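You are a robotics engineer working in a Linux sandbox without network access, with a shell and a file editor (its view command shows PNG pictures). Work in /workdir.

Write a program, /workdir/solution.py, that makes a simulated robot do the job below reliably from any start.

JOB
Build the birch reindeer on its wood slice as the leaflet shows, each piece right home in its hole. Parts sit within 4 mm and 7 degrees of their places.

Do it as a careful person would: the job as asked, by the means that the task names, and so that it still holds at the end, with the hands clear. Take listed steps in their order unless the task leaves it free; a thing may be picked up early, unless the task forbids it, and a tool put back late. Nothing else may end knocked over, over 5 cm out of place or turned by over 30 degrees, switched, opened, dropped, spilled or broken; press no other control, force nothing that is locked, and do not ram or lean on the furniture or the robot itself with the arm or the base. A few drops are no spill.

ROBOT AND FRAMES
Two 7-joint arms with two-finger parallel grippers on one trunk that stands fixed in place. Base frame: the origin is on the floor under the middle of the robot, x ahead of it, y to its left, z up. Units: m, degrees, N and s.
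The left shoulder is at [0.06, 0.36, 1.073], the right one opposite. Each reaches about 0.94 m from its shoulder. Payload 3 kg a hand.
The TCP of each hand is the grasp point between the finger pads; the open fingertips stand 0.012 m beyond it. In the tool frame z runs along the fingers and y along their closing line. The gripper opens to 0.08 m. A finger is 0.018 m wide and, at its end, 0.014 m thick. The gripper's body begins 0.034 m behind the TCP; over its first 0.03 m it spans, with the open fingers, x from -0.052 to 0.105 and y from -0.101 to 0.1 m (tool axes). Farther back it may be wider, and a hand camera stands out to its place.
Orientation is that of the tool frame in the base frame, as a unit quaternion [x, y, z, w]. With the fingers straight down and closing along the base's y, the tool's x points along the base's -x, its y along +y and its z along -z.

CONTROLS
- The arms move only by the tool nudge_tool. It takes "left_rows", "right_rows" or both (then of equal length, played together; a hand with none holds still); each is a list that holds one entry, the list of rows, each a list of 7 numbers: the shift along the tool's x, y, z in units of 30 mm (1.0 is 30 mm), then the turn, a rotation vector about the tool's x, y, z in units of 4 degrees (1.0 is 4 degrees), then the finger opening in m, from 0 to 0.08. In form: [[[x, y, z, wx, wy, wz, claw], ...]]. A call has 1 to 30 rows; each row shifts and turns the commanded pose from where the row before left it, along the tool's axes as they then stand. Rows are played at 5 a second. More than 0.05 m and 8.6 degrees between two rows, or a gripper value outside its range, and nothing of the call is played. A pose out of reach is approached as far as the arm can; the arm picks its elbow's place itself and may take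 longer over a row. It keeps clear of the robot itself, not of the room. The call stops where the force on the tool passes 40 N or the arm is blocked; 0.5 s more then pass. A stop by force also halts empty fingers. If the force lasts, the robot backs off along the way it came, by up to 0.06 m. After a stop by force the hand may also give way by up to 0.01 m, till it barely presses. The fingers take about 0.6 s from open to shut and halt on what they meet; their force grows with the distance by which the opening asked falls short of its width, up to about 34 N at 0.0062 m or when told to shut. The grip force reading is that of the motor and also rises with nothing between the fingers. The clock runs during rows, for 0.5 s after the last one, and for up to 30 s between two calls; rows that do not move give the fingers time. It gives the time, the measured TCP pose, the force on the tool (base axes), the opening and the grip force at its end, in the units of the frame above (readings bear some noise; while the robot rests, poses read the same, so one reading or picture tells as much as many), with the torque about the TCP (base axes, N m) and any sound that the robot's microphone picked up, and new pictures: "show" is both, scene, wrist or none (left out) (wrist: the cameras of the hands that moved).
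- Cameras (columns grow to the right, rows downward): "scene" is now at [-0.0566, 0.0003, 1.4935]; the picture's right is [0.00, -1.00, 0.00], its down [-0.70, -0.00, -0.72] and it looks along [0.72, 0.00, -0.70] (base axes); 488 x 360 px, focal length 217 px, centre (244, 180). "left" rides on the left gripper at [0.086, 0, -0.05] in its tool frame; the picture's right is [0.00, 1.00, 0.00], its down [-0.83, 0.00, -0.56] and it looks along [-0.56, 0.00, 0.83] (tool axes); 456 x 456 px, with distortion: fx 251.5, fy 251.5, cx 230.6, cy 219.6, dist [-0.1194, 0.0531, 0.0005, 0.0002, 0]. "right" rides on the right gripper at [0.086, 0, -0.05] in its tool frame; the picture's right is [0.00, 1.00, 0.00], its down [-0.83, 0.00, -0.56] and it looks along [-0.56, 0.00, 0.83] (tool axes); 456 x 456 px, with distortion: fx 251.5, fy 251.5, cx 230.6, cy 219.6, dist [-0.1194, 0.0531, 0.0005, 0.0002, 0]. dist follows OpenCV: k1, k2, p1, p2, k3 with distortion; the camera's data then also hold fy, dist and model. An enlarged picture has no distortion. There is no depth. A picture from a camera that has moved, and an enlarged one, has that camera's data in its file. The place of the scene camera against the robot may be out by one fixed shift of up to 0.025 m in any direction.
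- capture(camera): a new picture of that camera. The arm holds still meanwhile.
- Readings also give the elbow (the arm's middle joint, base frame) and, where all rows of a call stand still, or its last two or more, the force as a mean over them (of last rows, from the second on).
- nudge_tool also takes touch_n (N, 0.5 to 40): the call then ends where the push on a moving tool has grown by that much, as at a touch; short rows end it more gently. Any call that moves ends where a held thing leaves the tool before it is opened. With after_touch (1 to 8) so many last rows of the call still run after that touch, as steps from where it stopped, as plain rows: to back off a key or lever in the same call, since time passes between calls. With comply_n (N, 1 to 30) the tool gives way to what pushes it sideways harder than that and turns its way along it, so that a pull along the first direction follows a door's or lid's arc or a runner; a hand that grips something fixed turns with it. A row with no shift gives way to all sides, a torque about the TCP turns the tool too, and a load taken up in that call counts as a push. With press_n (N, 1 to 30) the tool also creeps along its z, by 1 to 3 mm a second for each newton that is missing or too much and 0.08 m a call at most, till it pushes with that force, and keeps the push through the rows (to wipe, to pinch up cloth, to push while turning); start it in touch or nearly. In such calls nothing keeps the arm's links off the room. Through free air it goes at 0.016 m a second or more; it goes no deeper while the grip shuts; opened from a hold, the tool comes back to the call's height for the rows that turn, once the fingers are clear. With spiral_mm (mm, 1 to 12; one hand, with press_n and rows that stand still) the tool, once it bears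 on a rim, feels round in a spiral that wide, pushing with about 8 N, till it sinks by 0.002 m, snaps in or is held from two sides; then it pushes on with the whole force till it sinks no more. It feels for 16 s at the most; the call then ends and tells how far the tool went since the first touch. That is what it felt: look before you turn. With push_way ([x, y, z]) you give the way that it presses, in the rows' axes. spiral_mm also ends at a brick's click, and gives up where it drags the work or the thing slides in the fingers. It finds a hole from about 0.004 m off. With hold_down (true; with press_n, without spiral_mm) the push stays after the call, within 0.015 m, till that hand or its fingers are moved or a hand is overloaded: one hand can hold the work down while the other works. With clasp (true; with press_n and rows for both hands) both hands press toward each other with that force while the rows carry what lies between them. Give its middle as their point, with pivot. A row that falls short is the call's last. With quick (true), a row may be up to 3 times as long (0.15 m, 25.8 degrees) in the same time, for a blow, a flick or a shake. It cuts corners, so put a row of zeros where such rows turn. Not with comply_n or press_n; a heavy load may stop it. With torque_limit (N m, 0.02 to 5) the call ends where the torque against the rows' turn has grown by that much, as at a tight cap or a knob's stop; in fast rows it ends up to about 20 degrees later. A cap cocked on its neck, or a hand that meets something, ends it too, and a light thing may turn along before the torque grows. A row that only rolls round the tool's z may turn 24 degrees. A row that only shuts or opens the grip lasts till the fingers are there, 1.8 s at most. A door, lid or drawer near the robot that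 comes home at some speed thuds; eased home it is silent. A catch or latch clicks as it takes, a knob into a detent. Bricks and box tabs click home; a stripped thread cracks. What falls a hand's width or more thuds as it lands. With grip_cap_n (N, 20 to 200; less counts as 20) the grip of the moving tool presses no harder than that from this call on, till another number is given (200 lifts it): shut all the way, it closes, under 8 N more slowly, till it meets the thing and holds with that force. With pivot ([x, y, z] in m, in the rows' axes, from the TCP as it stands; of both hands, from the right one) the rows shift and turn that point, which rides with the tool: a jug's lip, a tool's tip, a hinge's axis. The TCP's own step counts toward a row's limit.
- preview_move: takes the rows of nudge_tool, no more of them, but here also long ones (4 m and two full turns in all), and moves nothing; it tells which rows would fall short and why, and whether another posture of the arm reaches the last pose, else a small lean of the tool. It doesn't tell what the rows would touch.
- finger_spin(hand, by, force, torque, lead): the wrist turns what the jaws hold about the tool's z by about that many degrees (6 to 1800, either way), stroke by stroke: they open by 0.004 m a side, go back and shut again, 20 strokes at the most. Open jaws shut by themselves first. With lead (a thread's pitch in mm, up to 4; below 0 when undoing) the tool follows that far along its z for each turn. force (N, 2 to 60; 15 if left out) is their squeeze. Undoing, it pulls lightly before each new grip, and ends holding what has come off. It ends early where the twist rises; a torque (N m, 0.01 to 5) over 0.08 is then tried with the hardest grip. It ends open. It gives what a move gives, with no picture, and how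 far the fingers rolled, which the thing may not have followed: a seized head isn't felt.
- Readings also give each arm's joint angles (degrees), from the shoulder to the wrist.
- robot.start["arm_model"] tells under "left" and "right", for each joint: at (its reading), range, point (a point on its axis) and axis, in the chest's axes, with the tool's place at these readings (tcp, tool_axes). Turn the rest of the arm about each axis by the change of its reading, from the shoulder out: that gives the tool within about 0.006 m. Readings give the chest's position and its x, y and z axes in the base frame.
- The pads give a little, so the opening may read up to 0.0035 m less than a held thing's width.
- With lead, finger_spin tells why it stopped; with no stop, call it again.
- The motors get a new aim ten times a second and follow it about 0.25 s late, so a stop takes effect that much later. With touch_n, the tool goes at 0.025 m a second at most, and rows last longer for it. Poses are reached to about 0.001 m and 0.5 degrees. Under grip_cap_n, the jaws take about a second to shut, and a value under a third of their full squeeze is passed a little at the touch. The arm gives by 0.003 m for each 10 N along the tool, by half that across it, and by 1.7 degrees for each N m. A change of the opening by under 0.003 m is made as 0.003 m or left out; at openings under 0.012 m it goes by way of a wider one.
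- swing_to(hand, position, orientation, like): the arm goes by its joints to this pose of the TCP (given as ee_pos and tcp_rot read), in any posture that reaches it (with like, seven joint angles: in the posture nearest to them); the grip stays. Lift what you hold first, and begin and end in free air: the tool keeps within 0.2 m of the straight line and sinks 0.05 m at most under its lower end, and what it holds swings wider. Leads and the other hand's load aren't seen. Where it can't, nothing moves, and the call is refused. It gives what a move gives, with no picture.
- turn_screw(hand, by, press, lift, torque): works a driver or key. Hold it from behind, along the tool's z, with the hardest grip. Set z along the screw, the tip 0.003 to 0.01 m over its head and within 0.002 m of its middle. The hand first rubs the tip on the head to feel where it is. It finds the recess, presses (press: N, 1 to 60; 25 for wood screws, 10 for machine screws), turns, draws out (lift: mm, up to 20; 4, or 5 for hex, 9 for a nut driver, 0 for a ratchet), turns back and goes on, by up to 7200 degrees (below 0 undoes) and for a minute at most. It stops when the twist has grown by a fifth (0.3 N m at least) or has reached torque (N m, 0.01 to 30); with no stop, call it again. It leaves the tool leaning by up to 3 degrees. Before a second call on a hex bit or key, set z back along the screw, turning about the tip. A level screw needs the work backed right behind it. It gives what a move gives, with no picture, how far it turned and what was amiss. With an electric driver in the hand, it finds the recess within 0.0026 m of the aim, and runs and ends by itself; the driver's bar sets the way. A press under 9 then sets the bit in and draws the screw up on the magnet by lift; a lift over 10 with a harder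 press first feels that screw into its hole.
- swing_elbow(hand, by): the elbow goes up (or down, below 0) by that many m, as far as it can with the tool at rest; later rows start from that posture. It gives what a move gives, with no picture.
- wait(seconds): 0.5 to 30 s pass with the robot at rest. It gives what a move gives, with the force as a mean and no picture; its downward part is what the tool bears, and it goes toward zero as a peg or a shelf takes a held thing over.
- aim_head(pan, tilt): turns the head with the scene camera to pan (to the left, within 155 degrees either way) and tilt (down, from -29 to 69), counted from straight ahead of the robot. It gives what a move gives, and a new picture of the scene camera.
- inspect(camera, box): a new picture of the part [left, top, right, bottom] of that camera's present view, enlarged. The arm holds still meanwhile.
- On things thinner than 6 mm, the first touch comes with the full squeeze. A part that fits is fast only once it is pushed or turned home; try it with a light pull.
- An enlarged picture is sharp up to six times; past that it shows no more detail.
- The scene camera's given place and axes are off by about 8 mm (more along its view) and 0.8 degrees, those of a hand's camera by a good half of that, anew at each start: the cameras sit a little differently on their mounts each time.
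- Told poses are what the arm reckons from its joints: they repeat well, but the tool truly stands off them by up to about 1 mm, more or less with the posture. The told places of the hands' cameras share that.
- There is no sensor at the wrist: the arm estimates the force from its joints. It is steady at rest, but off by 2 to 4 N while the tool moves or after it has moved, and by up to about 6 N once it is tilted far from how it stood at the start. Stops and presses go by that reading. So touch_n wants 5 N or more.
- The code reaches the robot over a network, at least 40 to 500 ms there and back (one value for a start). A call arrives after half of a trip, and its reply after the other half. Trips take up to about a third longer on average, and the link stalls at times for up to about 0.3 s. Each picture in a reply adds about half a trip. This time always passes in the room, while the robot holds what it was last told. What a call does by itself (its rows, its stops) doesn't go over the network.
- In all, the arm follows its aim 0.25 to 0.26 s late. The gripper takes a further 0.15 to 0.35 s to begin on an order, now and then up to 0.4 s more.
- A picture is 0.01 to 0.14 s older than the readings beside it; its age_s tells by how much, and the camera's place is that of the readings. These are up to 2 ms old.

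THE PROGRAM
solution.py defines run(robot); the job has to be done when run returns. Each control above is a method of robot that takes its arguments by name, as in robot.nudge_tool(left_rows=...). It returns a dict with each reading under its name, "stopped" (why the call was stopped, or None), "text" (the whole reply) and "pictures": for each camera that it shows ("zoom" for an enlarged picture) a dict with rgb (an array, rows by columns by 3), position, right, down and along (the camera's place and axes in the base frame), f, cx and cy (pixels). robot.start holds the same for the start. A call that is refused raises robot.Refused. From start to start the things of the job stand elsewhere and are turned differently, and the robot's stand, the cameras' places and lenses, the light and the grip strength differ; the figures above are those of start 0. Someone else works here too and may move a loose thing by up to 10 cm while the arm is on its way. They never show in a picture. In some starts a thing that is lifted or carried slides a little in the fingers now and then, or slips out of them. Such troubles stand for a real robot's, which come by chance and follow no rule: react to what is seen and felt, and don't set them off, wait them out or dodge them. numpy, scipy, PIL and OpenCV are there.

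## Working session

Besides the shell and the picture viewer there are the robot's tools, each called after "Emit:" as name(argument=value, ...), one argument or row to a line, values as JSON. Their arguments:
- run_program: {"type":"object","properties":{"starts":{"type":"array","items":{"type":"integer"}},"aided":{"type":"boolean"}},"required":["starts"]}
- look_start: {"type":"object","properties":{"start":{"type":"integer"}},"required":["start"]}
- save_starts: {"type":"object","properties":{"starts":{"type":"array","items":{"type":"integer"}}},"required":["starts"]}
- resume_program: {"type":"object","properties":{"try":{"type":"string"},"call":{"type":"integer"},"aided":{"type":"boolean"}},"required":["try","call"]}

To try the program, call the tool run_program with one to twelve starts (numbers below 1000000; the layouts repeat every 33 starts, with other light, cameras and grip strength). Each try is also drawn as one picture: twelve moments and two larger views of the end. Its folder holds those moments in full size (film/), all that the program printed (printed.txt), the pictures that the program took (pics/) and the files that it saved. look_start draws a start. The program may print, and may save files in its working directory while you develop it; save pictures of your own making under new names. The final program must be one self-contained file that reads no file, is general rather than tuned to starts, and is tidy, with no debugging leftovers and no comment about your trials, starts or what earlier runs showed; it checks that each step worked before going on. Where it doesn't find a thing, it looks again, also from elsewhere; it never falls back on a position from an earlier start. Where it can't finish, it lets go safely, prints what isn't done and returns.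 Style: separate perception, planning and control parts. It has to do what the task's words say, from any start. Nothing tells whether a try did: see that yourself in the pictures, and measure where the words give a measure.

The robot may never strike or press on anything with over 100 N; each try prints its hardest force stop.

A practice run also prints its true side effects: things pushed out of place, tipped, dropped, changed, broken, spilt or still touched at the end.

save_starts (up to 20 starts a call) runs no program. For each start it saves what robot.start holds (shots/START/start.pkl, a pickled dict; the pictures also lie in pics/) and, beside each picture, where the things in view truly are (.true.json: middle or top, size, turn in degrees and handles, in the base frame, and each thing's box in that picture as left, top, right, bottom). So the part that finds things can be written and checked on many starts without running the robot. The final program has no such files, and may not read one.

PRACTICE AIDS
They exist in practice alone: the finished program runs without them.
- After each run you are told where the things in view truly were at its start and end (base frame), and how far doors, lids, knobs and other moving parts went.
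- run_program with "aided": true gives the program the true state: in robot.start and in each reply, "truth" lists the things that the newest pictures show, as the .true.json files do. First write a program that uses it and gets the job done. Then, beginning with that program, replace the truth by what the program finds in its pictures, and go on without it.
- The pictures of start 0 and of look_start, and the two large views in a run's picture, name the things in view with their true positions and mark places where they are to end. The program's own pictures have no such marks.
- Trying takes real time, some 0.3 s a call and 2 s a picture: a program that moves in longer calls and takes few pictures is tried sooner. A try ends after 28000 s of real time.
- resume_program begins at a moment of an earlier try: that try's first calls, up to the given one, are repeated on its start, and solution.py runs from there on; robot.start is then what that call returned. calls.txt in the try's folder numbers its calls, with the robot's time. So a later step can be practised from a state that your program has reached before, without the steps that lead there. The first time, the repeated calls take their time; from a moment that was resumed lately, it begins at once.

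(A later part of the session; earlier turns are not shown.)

```bash
cd /workdir && sed -n 1,300p src/40_planning*
```

```text
# ======================================================================================
# Planning
# ======================================================================================

APPROACH = 60 * MM          # a hand comes to a part, and leaves it, straight along its fingers from this far
SHORT_OF_HOME = 1.0 * MM    # how far above its place a part is let go
ARM_RADIUS = 0.06
ARM_MARGIN = 0.015          # its shape and its posture are known less well than the hand's
LONGEST_SWING = np.array([35, 35, 35, 45, 70, 50, 110])     # of each joint at one go
ATTITUDES = np.array([turn(apply(turn(Z, towards), X), lean) @ turn(Z, spin) @ DOWN
                      for lean in range(0, 81, 20) for towards in range(0, 360 if lean else 1, 30)
                      for spin in range(0, 360, 30)])


class Arm:
    """Kinematics of one arm, from the robot's own description of it. Joint angles are in radians here."""

    def __init__(self, model, chest):
        self.zero = np.radians(model["at"])
        self.limits = np.radians(model["range"]).T
        self.points = apply(chest, model["point"])
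        self.axes = unit(np.array(model["axis"]) @ chest[:3, :3].T)
        self.tool = chest @ frame(Rotation.from_matrix(np.array(model["tool_axes"]).T).as_matrix(), model["tcp"])
        self.shoulder = self.points[0]

    def forward(self, q):
        """Tool poses, joint points and joint axes for rows of joint angles."""
        poses = np.tile(np.eye(4), (len(q), 1, 1))
        rotation, position = poses[:, :3, :3].copy(), np.zeros((len(q), 3))
        points, axes = np.zeros((2, len(q), 7, 3))
        for j, (point, axis) in enumerate(zip(self.points, self.axes)):
            points[:, j], axes[:, j] = rotation @ point + position, rotation @ axis
            angle, k = (q[:, j] - self.zero[j])[:, None, None], np.cross(np.eye(3), axis)
            rotation = rotation @ (np.eye(3) + np.sin(angle) * k + (1 - np.cos(angle)) * (k @ k))
            position = points[:, j] - rotation @ point
        poses[:, :3, :3], poses[:, :3, 3] = rotation, position
        return poses @ self.tool, points, axes

    def solve(self, goals, seed=None):
        """Elbow-up joint angles for tool poses, and how strained each posture is: inf where there is none."""
        goals = np.asarray(goals)
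        reach = goals[:, :3, 3] - 0.207 * goals[:, :3, 2] - self.shoulder
        q = np.tile(np.radians([0, 30, 0, 95, 0, 55, -45]), (len(goals), 1))
        q[:, 0] = np.arctan2(reach[:, 1], reach[:, 0]) * np.sign(self.axes[0, 2])
        q = q if seed is None else np.broadcast_to(seed, q.shape).copy()
        low, high = self.limits.copy()
        low[[3, 5, 6]], high[6] = (np.radians(42), np.radians(-20), -np.inf), np.inf
        miss, busy = np.ones(len(goals)), np.flatnonzero(np.linalg.norm(reach, axis=1) < 0.81)
        for k in range(30):
            if len(busy):
                step, miss[busy] = self.improve(goals[busy], q[busy], 0.5 if k < 8 else 0.0)
                q[busy] = np.clip(q[busy] + step, low, high)
                busy = busy[(miss[busy] > 0.2 * MM) | (k < 8)]
        middle = self.limits[:, 6].mean()
        q[:, 6] = (q[:, 6] - middle + np.pi) % (2 * np.pi) - np.pi + middle
        _, _, _, elbow, roll, bend, spin = np.degrees(q).T
        spare = np.degrees(self.limits[1, 6] - middle) - np.abs(spin - np.degrees(middle))
        strain = (2 * ramp(elbow, 70, 42) ** 2 + 2 * ramp(elbow, 140, 170) + 0.5 * (roll / 90) ** 2
                  + ramp(bend, 20, -20) ** 2 * 1.5 + 2 * ramp(spare, 45, 12) ** 2)
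        return q, np.where((miss < 1 * MM) & (spare > 12) & (np.abs(roll) < 150), strain, np.inf)

    def improve(self, goals, q, ease):
        """A step towards the goals that also eases the rolls of upper arm and forearm, and the miss before it."""
        poses, points, axes = self.forward(q)
        turning = Rotation.from_matrix(goals[:, :3, :3] @ poses[:, :3, :3].transpose(0, 2, 1)).as_rotvec()
        error = np.concatenate([goals[:, :3, 3] - poses[:, :3, 3], 0.2 * turning], 1)
        slopes = np.concatenate([np.cross(axes, poses[:, None, :3, 3] - points), 0.2 * axes], 2)
        drift = -ease * q * [0, 0, 1, 0, 0.15, 0, 0]
        wanted = error[..., None] - slopes.transpose(0, 2, 1) @ drift[..., None]
        step = drift + (slopes @ np.linalg.solve(slopes.transpose(0, 2, 1) @ slopes + 1e-4 * np.eye(6), wanted))[..., 0]
        return step / np.maximum(1, np.abs(step).max(1, keepdims=True) / 0.5), np.linalg.norm(error, axis=1)

    def spines(self, q):
        """For rows of joint angles, points along the middle of forearm and wrist, and of the bulge on their inner side."""
        poses, points, axes = self.forward(q)
        elbow, wrist, hand = points[:, 3], points[:, 4], points[:, 6]
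        forearm = [wrist + f * (elbow - wrist) for f in np.linspace(0, 1, 7)]
        bulge = [point - 0.065 * np.sign(self.shoulder[1]) * axes[:, 5] for point in forearm[:3]]
        return np.stack(forearm + bulge + [(wrist + hand) / 2, hand - 0.03 * poses[:, :3, 2]], 1)


@dataclass(eq=False)
class Hand:
    """What is known of one hand at present."""
    name: str
    arm: Arm
    lens: tuple                     # its camera's focal length, centre and picture width
    mount: np.ndarray
    tool: np.ndarray = None
    joints: np.ndarray = None
    opening: float = FULLY_OPEN
    load: Thing = None              # what it holds, in the tool frame
    origin: Thing = None            # how that stood before it was taken up

    @property
    def held(self):
        return self.load.at(self.tool)

    @property
    def grip(self):
        return Grip(inverse(self.load.pose), round(self.opening + 2 * MM, 3))

    @property
    def hulls(self):
        return gripper_hulls(round(self.opening, 3)) + ([Hull(self.load.solids, 8 * MM)] if self.load else [])

    def solids(self, tool):
        return [s.at(tool) for s in finger_solids(self.opening) + PALM + CAMERA_HOUSING[:1]]

    def surface(self, tool, joints):
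        """Points all over the hand, its load and the forearm."""
        shell = ball(ARM_RADIUS / MM).surface(35 * MM)
        return np.concatenate([apply(tool, hull.points) for hull in self.hulls]
                              + [shell + point for point in self.arm.spines(joints[None])[0]])

    def outlook(self, tool):
        """The view that its camera would have, without a picture."""
        focal, centre, width = self.lens
        return View(np.empty((width, width, 0)), focal, centre, tool, self.mount, self.solids(tool)[:-1])


@dataclass
class World:
    """What is known of the table at present."""
    left: Hand
    right: Hand
    table: float = TABLE_GUESS
    slice: Thing = None
    built: dict = field(default_factory=dict)       # the things in their seats
    loose: list = field(default_factory=list)
    clutter: np.ndarray = field(default_factory=lambda: np.zeros((0, 3)))
    foreign: np.ndarray = field(default_factory=lambda: np.zeros((0, 3)))      # clutter known not to be of the kit
    refuted: list = field(default_factory=list)     # things that a close look did not find where a wide one had
    shunned: list = field(default_factory=list)     # tool poses at which something went wrong

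    @property
    def hands(self):
        return self.left, self.right

    def other(self, hand):
        return self.right if hand is self.left else self.left

    @property
    def reindeer(self):
        return ([self.slice] if self.slice else []) + list(self.built.values())

    def things(self, without=()):
        return [t for t in self.reindeer + self.loose if t not in without]

    def blockers(self, without=()):
        """All that may stand in a camera's way, but for the hands."""
        top = box((0, -2000, -50), (2000, 2000, 0)).at(shift(z=self.table))
        return [top] + [s for t in self.things(without) for s in t.solids]

    def riding_on(self, thing):
        """A built thing, and all that moves with it."""
        if thing.kind is HEAD:
            return [thing] + [t for seat, t in self.built.items() if seat.parent is HEAD]
        return [thing] + [t for t in self.reindeer if t is not thing and thing.kind in (SLICE, BODY)]

    def bears(self, seat):
        """Whether what carries a seat is there."""
        return all(any(t.kind is kind for t in self.reindeer) for kind in (seat.parent, *seat.guides) if kind is not seat.kind)

    def move_together(self, things, pose):
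        """Moves things as one, so that the first has this pose."""
        change = pose @ inverse(things[0].pose)
        for thing in things:
            thing.pose = change @ thing.pose

    def place_of(self, seat):
        parent = next(t for t in self.reindeer if t.kind is seat.parent)
        return Thing(seat.kind, parent.pose @ seat.pose)

    def settled_in(self, seat):
        """Where a part is expected once it has been let go in its seat."""
        return Thing(seat.kind, self.place_of(seat).pose @ seat.sag)

    def guides(self, seat):
        return [t for t in self.reindeer if t.kind in seat.guides]


class Space:
    """The room that the hands have to move in."""

    def __init__(self, world, without=(), extra=()):
        self.table, self.shunned = world.table, world.shunned
        self.points = np.concatenate([world.clutter, *[t.points for t in world.things(without)], *extra])
        self.tree = cKDTree(self.points)

    def room(self, hulls, tool, spine, enough):
        """How clear a hand and its forearm are of the table, and of all else."""
        lowest = min((hull.points @ tool[2, :3]).min() for hull in hulls) + tool[2, 3]
        berth = ARM_RADIUS + ARM_MARGIN
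        arm = self.tree.query(spine, distance_upper_bound=berth + enough)[0].min() - berth
        return (min(lowest, spine[:, 2].min() - ARM_RADIUS) - self.table,
                min(arm, room_around(hulls, (self.points - tool[:3, 3]) @ tool[:3, :3], enough)))

    def around(self, point):
        """The same, for hands that stay close to a point; quicker to ask."""
        part = copy.copy(self)
        part.points = self.points[np.linalg.norm(self.points - point, axis=1) < 0.3]
        return part


def space_of(world, hand, without=()):
    """The room that one hand has while the other stays where it is."""
    other = world.other(hand)
    return Space(world, without, [other.surface(other.tool, other.joints)])


def tightness(room, ample):
    return 4 * max(0.0, 1 - room / ample) ** 3 if room > 0.7 * MM else np.inf


# ---------- routes ----------

def raised(hand, tool, joints, level):
    """The tool lifted till all that it carries is above a level, and drawn in if the arm needs that."""
    lowest = min(apply(tool, hull.points)[:, 2].min() for hull in hand.hulls)
    inward = unit((hand.arm.shoulder - tool[:3, 3]) * (1, 1, 0))
    poses = [moved(tool, max(0.0, level - lowest) * Z + pull * inward) for pull in (0, 0.02, 0.05, 0.09)]
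    q, strain = hand.arm.solve(poses, joints)
    first = np.argmax(np.isfinite(strain))
    return poses[first], q[first]


@dataclass
class Route:
    """Tool poses straight up, tool poses with their joint angles across, and tool poses straight down."""
    up: list
    across: list
    down: list


def plan_route(world, hand, goal, stride, floor):
    """The way of a hand to a goal, as low over a floor as there is room."""
    arm, hulls, space = hand.arm, hand.hulls, space_of(world, hand)
    (goal_joints,), (strain,) = arm.solve([goal])
    if not np.isfinite(strain):
        raise NoRoute(f"the {hand.name} hand cannot reach where it has to go")

    def least_room(poses, q):
        return min(min(space.room(hulls, pose, spine, 30 * MM)) for pose, spine in zip(poses, arm.spines(q)))

    def upright_room(end, top, joints):
        """The room on the straight way between an end of the route and the way across, and at that end."""
        poses = [end] + line(end, top, 15 * MM)
        q, _ = arm.solve(poses, joints)
        return least_room(poses, q), least_room(poses[:1], q[:1])

    def upright(a, b):
        return line(a, b, stride) if gap(a, b)[0] > 0.1 * MM else []

    @functools.cache
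    def route(level):
        (a, qa), (b, qb) = raised(hand, hand.tool, hand.joints, level), raised(hand, goal, goal_joints, level)
        swings = int((np.degrees(np.abs(qb - qa)) / LONGEST_SWING).max()) + 1
        q = np.linspace(qa, qb, 14 * swings + 1)
        poses = arm.forward(q)[0]
        return (Route(upright(hand.tool, a), list(zip([*poses[14:-1:14], b], q[14::14])), upright(b, goal)),
                least_room(poses, q), [upright_room(hand.tool, a, hand.joints), upright_room(goal, b, goal_joints)])

    levels = ([0.0] if gap(hand.tool, goal)[0] < 0.1 else []) + list(world.table + np.arange(floor, 0.42, 0.04))
    for wide, narrow in ((25 * MM, 8 * MM), (10 * MM, 2 * MM)):
        for level in levels:
            found, room, ends = route(level)
            if room >= wide and all(least >= min(narrow, at_end - 1 * MM) for least, at_end in ends):
                return found
    raise NoRoute(f"there is no free way for the {hand.name} hand")


# ---------- where to take and to put a part ----------

@dataclass
class Stand:
    """A tool pose for one grip on a part at a given place."""
    cost: float
    tool: np.ndarray = None


def plan_stands(space, hand, part, grips, seated=False):
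    """For each grip, the best tool pose to take a loose part, or to let a part go in its seat."""
    kind, arm, space = part.kind, hand.arm, space.around(part.position)
    way = part.pose[:3, 2] if seated else Z
    pose, ample = (moved(part.pose, SHORT_OF_HOME * way), 5 * MM) if seated else (part.pose, 14 * MM)
    tools = np.array([pose @ kind.symmetries @ grip.pose for grip in grips]).reshape(-1, 4, 4)
    q, strain = np.zeros((len(tools), 7)), np.where(tools[:, 2, 2] < 0.2, 0.0, np.inf)
    lift = shift(*way * (kind.entry + 20 * MM))
    for step, poses in enumerate((tools, tools @ shift(z=-APPROACH), lift @ tools)):
        open_ = np.isfinite(strain)
        q[open_], more = arm.solve(poses[open_], q[open_] if step else None)
        strain[open_] = np.maximum(strain[open_], more + 0.4 * (1 + poses[open_, 2, 2]))
        spines = spines if step else arm.spines(q)
    for failed in space.shunned:
        strain += 2 * (np.abs((tools - failed)[:, :3] * (1, 1, 1, 10)).max((1, 2)) < 0.15)
    stands = []
    for grip, members in zip(grips, np.arange(len(tools)).reshape(len(grips), -1)):
```

```bash
cd /workdir && sed -n 300,600p src/40_planning*; cat src/50_control*
```

```text
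    for grip, members in zip(grips, np.arange(len(tools)).reshape(len(grips), -1)):
        best = Stand(np.inf)
        for k in members[np.argsort(strain[members])]:
            if strain[k] >= best.cost - 0.05:
                break
            cost, worst = strain[k], np.array([ample, ample])
            for offset in (0 * Z, -0.015 * tools[k, :3, 2], -0.04 * tools[k, :3, 2], 0.015 * way, lift[:3, 3]):
                if cost < best.cost:
                    room = space.room(gripper_hulls(grip.opening), moved(tools[k], offset), spines[k] + offset, ample)
                    worst = np.minimum(worst, room)
                    cost = strain[k] + tightness(worst[0], 6 * MM) + tightness(worst[1], ample)
            if cost < best.cost:
                best = Stand(cost, tools[k])
        stands.append(best)
    return stands


def costs(stands):
    return np.array([stand.cost for stand in stands])


@dataclass
class Transfer:
    """How a part gets into the hand that will put it in: by passing it on, or by way of a stop on the table."""
    cost: float
    hand: Hand = None
    grip: Grip = None
    tool: np.ndarray = None
    passes: list = field(default_factory=list)      # the grips of the hands that take it over, in turn
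    stopover: np.ndarray = None


def plan_transfer(world, part, place):
    """The cheapest way to bring a loose part to its place."""
    kind, space = part.kind, Space(world, [part])
    grips = usable_grips(kind)
    dislike = np.array([grip.cost for grip in grips])
    picks = {hand: plan_stands(space, hand, part, grips) for hand in world.hands}
    puts = {hand: costs(plan_stands(space, hand, place, grips, True)) for hand in world.hands}

    def cheapest(onward):
        """The best transfer, given for each hand what it costs to go on from each grip."""
        totals = {hand: costs(picks[hand]) + dislike + onward[hand] for hand in world.hands}
        hand = min(totals, key=lambda h: totals[h].min())
        k = totals[hand].argmin()
        return k, Transfer(totals[hand][k], hand, grips[k], picks[hand][k].tool)

    _, best = cheapest(puts)
    if best.cost > 6 and not kind.spins:
        onward, choices = puts, []
        for _ in range(2):
            options = {hand: 5 + passing_costs(kind) + dislike + onward[world.other(hand)] for hand in world.hands}
            onward = {hand: options[hand].min(1) for hand in world.hands}
            choices.insert(0, {hand: options[hand].argmin(1) for hand in world.hands})
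            k, transfer = cheapest(onward)
            giver = transfer.hand
            for choice in choices:
                k, giver = choice[giver][k], world.other(giver)
                transfer.passes.append(grips[k])
            best = min(best, transfer, key=lambda t: t.cost)
    if best.cost > 8 and kind is not ANTLER:
        for spot in (spot for rest in kind.firm_rests for spot in free_spots(world, space, kind, rest)[:8]):
            there = {hand: costs(plan_stands(space, hand, spot, grips)) for hand in world.hands}
            rest = min((there[hand] + dislike + puts[hand]).min() for hand in world.hands)
            _, transfer = cheapest({hand: 4 + there[hand] + rest for hand in world.hands})
            transfer.stopover = spot.pose
            best = min(best, transfer, key=lambda t: t.cost)
    return best


def plan_rescue(world, part):
    """A way to get a part out of a tight spot: any hold on it, and a roomy place to lay it as it lies now."""
    space, grips, best = Space(world, [part]), rough_grips(part), Transfer(np.inf)
    spots = free_spots(world, space, part.kind, frame(part.pose[:3, :3]))[:8]
    for hand in world.hands if grips else ():
        picks = plan_stands(space, hand, part, grips)
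        for k in np.argsort(costs(picks) + [grip.cost for grip in grips])[:4]:
            for spot in spots:
                cost = 15 + picks[k].cost + grips[k].cost + plan_stands(space, hand, spot, [grips[k]])[0].cost
                if cost < best.cost:
                    best = Transfer(cost, hand, grips[k], picks[k].tool, stopover=spot.pose)
    return best


def plan_fetch(world, seat):
    """The loose part that is easiest to bring to a seat, and how."""
    plans = [(part, plan_transfer(world, part, world.place_of(seat))) for part in world.loose if part.kind is seat.kind]
    if all(transfer.cost > 25 for _, transfer in plans):
        plans += [(part, plan_rescue(world, part)) for part, _ in plans]
    return min(plans, key=lambda plan: plan[1].cost, default=(None, Transfer(np.inf)))


def plan_facing(world):
    """The slice's holes let the reindeer face either way: the slice's pose for the way that is easier to build."""
    def effort(pose):
        trial, total = replace(world, slice=Thing(SLICE, pose), built={}, loose=list(world.loose)), 0.0
        for seat in SEATS:
            if seat.kind is not LEG:
                part, transfer = plan_fetch(trial, seat)
                trial.loose = [t for t in trial.loose if t is not part and t.kind is not LEG]
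                total += 50 if not np.isfinite(transfer.cost) or transfer.grip.rough else transfer.cost
            trial.built[seat] = trial.place_of(seat)
        return total

    return min(world.slice.pose, world.slice.pose @ turn(Z, 180), key=effort)


def plan_put_down(world, hand):
    """The pose in which a hand can leave what it holds: back where it was, or else on a free spot of the table."""
    kind, space = hand.load.kind, space_of(world, hand)
    spots = (spot for rest in kind.firm_rests + kind.rests[:kind in (TAIL, NOSE)] for spot in free_spots(world, space, kind, rest))
    for spot in itertools.chain([] if kind in (TAIL, NOSE) else [hand.origin], spots):
        if plan_stands(space, hand, spot, [hand.grip])[0].cost < 6:
            return spot.pose
    raise Trouble(f"there is no place to put the {kind.name} down")


def free_spots(world, space, kind, rest):
    """Places on the table where a part can be put down, roomy ones within easy reach of both arms first."""
    rest = moved(rest, -apply(rest, kind.points)[:, 2].min() * Z)
    across, marks, spots = [t.position[1] for t in world.things()], spread(kind.points, 60), []
    for x, y in itertools.product(np.arange(0.6, 0.8, 0.025), np.arange(min(across), max(across), 0.025)):
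        for yaw in range(0, 360 if abs(rest[2, 2]) < 0.99 or not kind.spins else 1, 45):
            pose = shift(x, y, world.table) @ turn(Z, yaw) @ rest
            room = space.tree.query(apply(pose, marks), distance_upper_bound=45 * MM)[0].min()
            if room > 15 * MM:
                spots.append((np.hypot(x - 0.55, y) - 6 * min(room, 45 * MM), pose))
    chosen = []
    for _, pose in sorted(spots, key=lambda s: s[0]):
        if len(chosen) < 24 and all(gap(pose, c.pose)[0] > 0.05 or gap(pose, c.pose)[1] > 60 for c in chosen):
            chosen.append(Thing(kind, pose))
    return chosen


def plan_meeting(world, giver, grip):
    """A pose for the giving hand in free air, at which the other can take its load by a grip."""
    taker, space = world.other(giver), Space(world)
    relative = giver.load.pose @ grip.pose
    places = [shift(x, y, world.table + z) for x in (0.5, 0.6) for y in (-0.08, 0.08) for z in (0.22, 0.32)]
    tools = np.concatenate([place @ ATTITUDES for place in places])
    tools = tools[(tools @ relative)[:, 2, 2] < 0.2]
    (q, strain), (their_q, their_strain) = giver.arm.solve(tools), taker.arm.solve(tools @ relative)
    strain = strain + their_strain + 3 * (tools[:, 2, 3] - world.table)
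    for k in np.argsort(strain)[:np.isfinite(strain).sum()]:
        own, theirs = giver.arm.spines(q[[k]])[0], taker.arm.spines(their_q[[k]])[0]
        apart = np.linalg.norm(own[:, None] - theirs, axis=-1).min()
        if (apart > 3 * ARM_RADIUS and min(space.room(giver.hulls, tools[k], own, 0.05)) > 0.04
                and min(space.room(taker.hulls, tools[k] @ relative, theirs, 0.05)) > 0.04):
            return tools[k]
    raise Trouble(f"the hands cannot meet to pass the {giver.load.kind.name}")


# ---------- where to look from ----------

def plan_outlooks(world, hand, target, distances, room, spins=1, lowest=10):
    """Free tool poses from which a hand's camera looks at a point, with their costs: the easiest for each
    direction of view, so many degrees above the level at least, and each of so many ranges of the camera's roll."""
    sights = [CAMERA_MOUNT[:3, 3] + d * apply(turn(Y, -angle), Z) for d in distances for angle in (12, 30, 48)]
    tools = np.concatenate([shift(*target) @ ATTITUDES @ shift(*-sight) for sight in sights])
    tools = tools[tools[:, 2, 3] > world.table + 0.11]
    q, cost = hand.arm.solve(tools)
    outward = (tools @ CAMERA_MOUNT)[:, :3, 3] - target
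    distance = np.linalg.norm(outward, axis=1)
    cost += 5 * distance + 0.7 * (1 + tools[:, 2, 2])
    slope, bearing = np.arcsin(outward[:, 2] / distance), np.arctan2(outward[:, 1], outward[:, 0])
    roll = np.arctan2(tools[:, 1, 0], tools[:, 0, 0]) % (2 * np.pi)
    bins = np.c_[slope // 0.35, bearing * np.cos(slope // 0.35 * 0.35) // 0.45, roll * spins // (2 * np.pi)]
    space, hulls, found, tries = space_of(world, hand), hand.hulls, {}, collections.Counter()
    for k in np.argsort(cost)[:np.isfinite(cost).sum()]:
        key = tuple(bins[k])
        if key not in found and tries[key] < 5 and slope[k] > np.radians(lowest):
            tries[key] += 1
            if min(space.room(hulls, tools[k], hand.arm.spines(q[[k]])[0], room)) >= room:
                found[key] = Stand(cost[k], tools[k])
    return list(found.values())


def survey_stations(world, hand):
    """Tool poses from which a hand's camera looks down on its half of the table, from near and from far."""
    stations = {"left": [(0.60, 0.44, 0, 12), (0.60, 0.24, 0, 12), (0.80, 0.44, -150, 16), (0.80, 0.24, 180, 16),
                         (0.80, 0.05, 180, 22)],
                "right": [(0.60, -0.33, 0, 12), (0.60, -0.14, 0, 12), (0.59, 0.04, 0, 8), (0.80, -0.14, 180, 16),
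                          (0.80, -0.33, 150, 16)]}
    return [shift(x, y, world.table + 0.39) @ turn(Z, yaw) @ turn(Y, lean) @ DOWN @ shift(*-CAMERA_MOUNT[:3, 3])
            for x, y, yaw, lean in stations[hand.name]]


def parking(world, hand):
    return shift(0.5, 1.4 * hand.arm.shoulder[1], world.table + 0.32) @ DOWN


def varied(stands, count):
    """So many tool poses, easy ones, that are turned as differently as can be."""
    chosen = [min(stands, key=lambda s: s.cost).tool] if stands else []
    while len(chosen) < min(count, len(stands)):
        chosen.append(max(stands, key=lambda s: min(gap(s.tool, c)[1] for c in chosen) - 12 * s.cost).tool)
    return chosen


def plan_review(world, hand):
    """Two tool poses from which a hand's camera sees the reindeer's parts best between them."""
    middle, parts = joined(world.reindeer).points.mean(0), world.reindeer[-7:]
    middle[2] = (world.table + max(t.points[:, 2].max() for t in parts)) / 2
    stands = plan_outlooks(world, hand, middle, (0.3, 0.36), 50 * MM, lowest=25)
    chosen = []

    def doubt(stand):
        views = [hand.outlook(s.tool) for s in chosen + [stand]]
        return 0.3 * stand.cost + np.mean([uncertainty([EdgeFinder(v, world.blockers([t])) for v in views], t,
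                                                       STANDING_LEEWAY if t.kind is SLICE else SEATED_LEEWAY.about(t.pose),
                                                       t.position) for t in parts]) / (0.2 * MM)

    while len(chosen) < min(2, len(stands)):
        chosen.append(min((s for s in stands if not any(s is c for c in chosen)), key=doubt))
    return [stand.tool for stand in chosen]


def plan_side_looks(world, hand, tool):
    """Roomy tool poses beside and above one that waits over a part, the lowest first."""
    poses = [moved(tool @ shift(y=side * (40 + rise / 2) * MM), rise * MM * Z) for rise in (30, 70, 120) for side in (1, -1)]
    space, hulls, (q, strain) = space_of(world, hand), hand.hulls, hand.arm.solve(poses)
    return [pose for pose, spine, cost in zip(poses, hand.arm.spines(q), strain)
            if np.isfinite(cost) and min(space.room(hulls, pose, spine, 20 * MM)) >= 20 * MM]


def plan_peek(world, hand, seat, gate):
    """A tool pose a little before the gate of a seat, from which its own camera sees best where the seat is."""
    place, guides = world.place_of(seat), world.guides(seat)
    way, guide, blockers = place.pose[:3, 2], joined(guides), world.blockers(guides)
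    sideways = gate[:3, 1]
    offsets = [back * MM * way + side * MM * sideways + ahead * MM * np.cross(way, sideways) for back in (14, 30)
               for side, ahead in ((0, 0), (25, 0), (-25, 0), (55, 0), (-55, 0), (0, 25), (0, -25))]
    space, hulls, best = space_of(world, hand), hand.hulls, Stand(np.inf, moved(gate, offsets[0]))
    q, strain = hand.arm.solve([moved(gate, offset) for offset in offsets])
    for offset, spine, cost in zip(offsets, hand.arm.spines(q), strain):
        tool, over = moved(gate, offset), moved(gate, (offset @ way) * way)
        room = min(min(space.room(hulls, pose, spine, 12 * MM)) for pose in line(over, tool, 10 * MM))
        finder = EdgeFinder(hand.outlook(tool), blockers + hand.load.at(tool).solids)
        doubt = uncertainty([finder], guide, GUIDE_LEEWAY, place.mouth)
        cost = 0.3 * cost + tightness(room - 2 * MM, 10 * MM) + doubt / (0.2 * MM) + np.linalg.norm(offset) / (40 * MM)
        if cost < best.cost:
            best = Stand(cost, tool)
    return best.tool


def plan_witness(world, holder, guides):
    """Poses from which the other hand's camera adds to what the holder sees of its load, the best first."""
    witness, held, guide = world.other(holder), holder.held, joined(guides)
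    own = EdgeFinder(holder.outlook(holder.tool), world.blockers())
    in_the_way, stands = holder.solids(holder.tool), plan_outlooks(world, witness, held.tip, (0.2, 0.27, 0.36), 60 * MM)
    for stand in stands:
        view = witness.outlook(stand.tool)
        view.focal, view.centre = view.framing(held.tip, 60 * MM)
        doubt = uncertainty([own, EdgeFinder(view, world.blockers() + in_the_way)], held,
                            LOAD_LEEWAY.about(holder.tool), held.tip)
        finder = EdgeFinder(view, world.blockers(guides) + in_the_way + held.solids)
        stand.cost = 0.4 * stand.cost + (doubt + 0.25 * uncertainty([finder], guide, ARMS_LEEWAY, held.tip)) / (0.15 * MM)
    return [stand.tool for stand in sorted(stands, key=lambda s: s.cost)]


# ======================================================================================
# Control
# ======================================================================================

class Rig:
    """Moves the hands and takes their pictures, and keeps what is known of them up to date."""

    def __init__(self, robot):
        self.robot, start = robot, robot.start
        chest = frame(np.array(start["chest axes"]).T, start["chest position"])
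        self.hands = []
        for name in ("left", "right"):
            picture = start["pictures"][name]
            lens = picture["f"], np.array([picture["cx"], picture["cy"]]), len(picture["rgb"])
            self.hands.append(Hand(name, Arm(start["arm_model"][name], chest), lens, CAMERA_MOUNT))
        self.note(start)
        self.aim = {hand: hand.tool for hand in self.hands}         # the commanded poses
        self.claw = {hand: FULLY_OPEN for hand in self.hands}       # the commanded openings

    def note(self, reply):
        for hand in self.hands:
            hand.tool = frame(Rotation.from_quat(reply[f"{hand.name}_tcp_rot"]).as_matrix(), reply[f"{hand.name}_ee_pos"])
            hand.joints = np.radians(reply[f"{hand.name}_joint angles"])
            hand.opening = max(0.0, reply[f"{hand.name}_width"])

    def order(self, hand, goal, control, /, **arguments):
        """Has one of the robot's controls take a hand to a goal. Any stop is a Trouble, and so is a lost load."""
        try:
            reply = control(**arguments)
        except self.robot.Refused as reason:
            raise NoRoute(f"a move of the {hand.name} hand was refused: {reason}") from None
        self.note(reply)
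        short = "out of reach" in reply["text"]
        self.aim[hand] = hand.tool if short or reply["stopped"] else goal
        if hand.load and hand.opening < 2 * MM:
            name, hand.load = hand.load.kind.name, None
            raise Trouble(f"the {name} is no longer in the {hand.name} hand")
        if reply["stopped"]:
            raise Trouble(f"the {hand.name} hand was stopped: {reply['stopped']}")
        if short:
            raise NoRoute(f"the {hand.name} hand fell short of its goal")

    def play(self, hand, poses, rest=0, **options):
        """Leads a hand through poses and lets it rest for so many rows."""
        poses = list(poses) + list(poses[-1:]) * rest
        for first in range(0, len(poses), 30):
            path = [self.aim[hand]] + poses[first:first + 30]
            steps = [difference(a, b) for a, b in zip(path, path[1:])]
            rows = [[*(step[:3] / 0.03).tolist(), *(np.degrees(step[3:]) / 4).tolist(), float(self.claw[hand])]
                    for step in steps]
            self.order(hand, path[-1], self.robot.nudge_tool, **{f"{hand.name}_rows": [rows]}, **options)

    def follow(self, hand, route):
        """Goes along a route. It crosses by the joints, so that the forearm is where the plan has left room for it."""
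        self.play(hand, route.up)
        for pose, joints in route.across:
            self.order(hand, pose, self.robot.swing_to, hand=hand.name, position=pose[:3, 3].tolist(),
                       orientation=Rotation.from_matrix(pose[:3, :3]).as_quat().tolist(), like=np.degrees(joints).tolist())
            planned, actual = hand.arm.spines(np.array([joints, hand.joints]))
            if np.linalg.norm(planned - actual, axis=1).max() > 40 * MM:
                raise NoRoute(f"the {hand.name} arm does not take the planned posture")
        self.play(hand, route.down or [self.aim[hand]], rest=3)

    def glide(self, hand, goal, stride, rest=0, **options):
        self.play(hand, line(self.aim[hand], goal, stride, 4.0), rest, **options)

    def push(self, hand, offset, stride, rest=0):
        self.glide(hand, moved(self.aim[hand], offset), stride, rest)

    def home_in(self, hand, goal, point, way, halts, **options):
        """Comes to a goal along a way, with halts at these distances before it. At each it takes out what
        friction in the joints leaves of an error, as judged at a point that rides with the tool."""
        bias, lever = np.zeros(3), apply(inverse(goal), point)
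        for halt in (*halts, 0.0):
            target = moved(goal, -halt * way)
            self.glide(hand, moved(target, bias), 5 * MM, **options)
            bias += 0.75 * (apply(target, lever) - apply(hand.tool, lever))

    def set_fingers(self, hand, opening):
        if abs(self.claw[hand] - opening) > 0.1 * MM or opening > hand.opening + 2 * MM:
            self.claw[hand] = opening
            self.play(hand, [self.aim[hand]])

    def picture(self, hand, box):
        zoom = self.robot.inspect(camera=hand.name, box=[int(side) for side in box])["pictures"]["zoom"]
        solids = hand.solids(hand.tool)[:-1] + [s for h in self.hands if h is not hand for s in h.solids(h.tool)]
        return View(zoom["rgb"].astype(np.float32), zoom["f"], np.array([zoom["cx"], zoom["cy"]]) - 0.5,
                    hand.tool, hand.mount, solids)

    def wide_picture(self, hand):
        """All that a hand's camera sees beyond the fingers."""
        _, (middle, _), width = hand.lens
        side = 3 * width // 4
        return self.picture(hand, [middle - side // 2, 0, middle - side // 2 + side, side])

    def close_up(self, hand, points, margin):
        """An enlarged picture of these points and a margin around them."""
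        focal, _, width = hand.lens
        pixels, depth = hand.outlook(hand.tool).project(points)
        low, high = np.clip([pixels.min(0), pixels.max(0)], 0, width)
        side = int(np.clip((high - low).max() + 2 * margin * focal / np.median(depth), width / 6 + 1, width))
        corner = np.clip((low + high - side) / 2, 0, width - side).astype(int)
        return self.picture(hand, [*corner, *(corner + side)])
```

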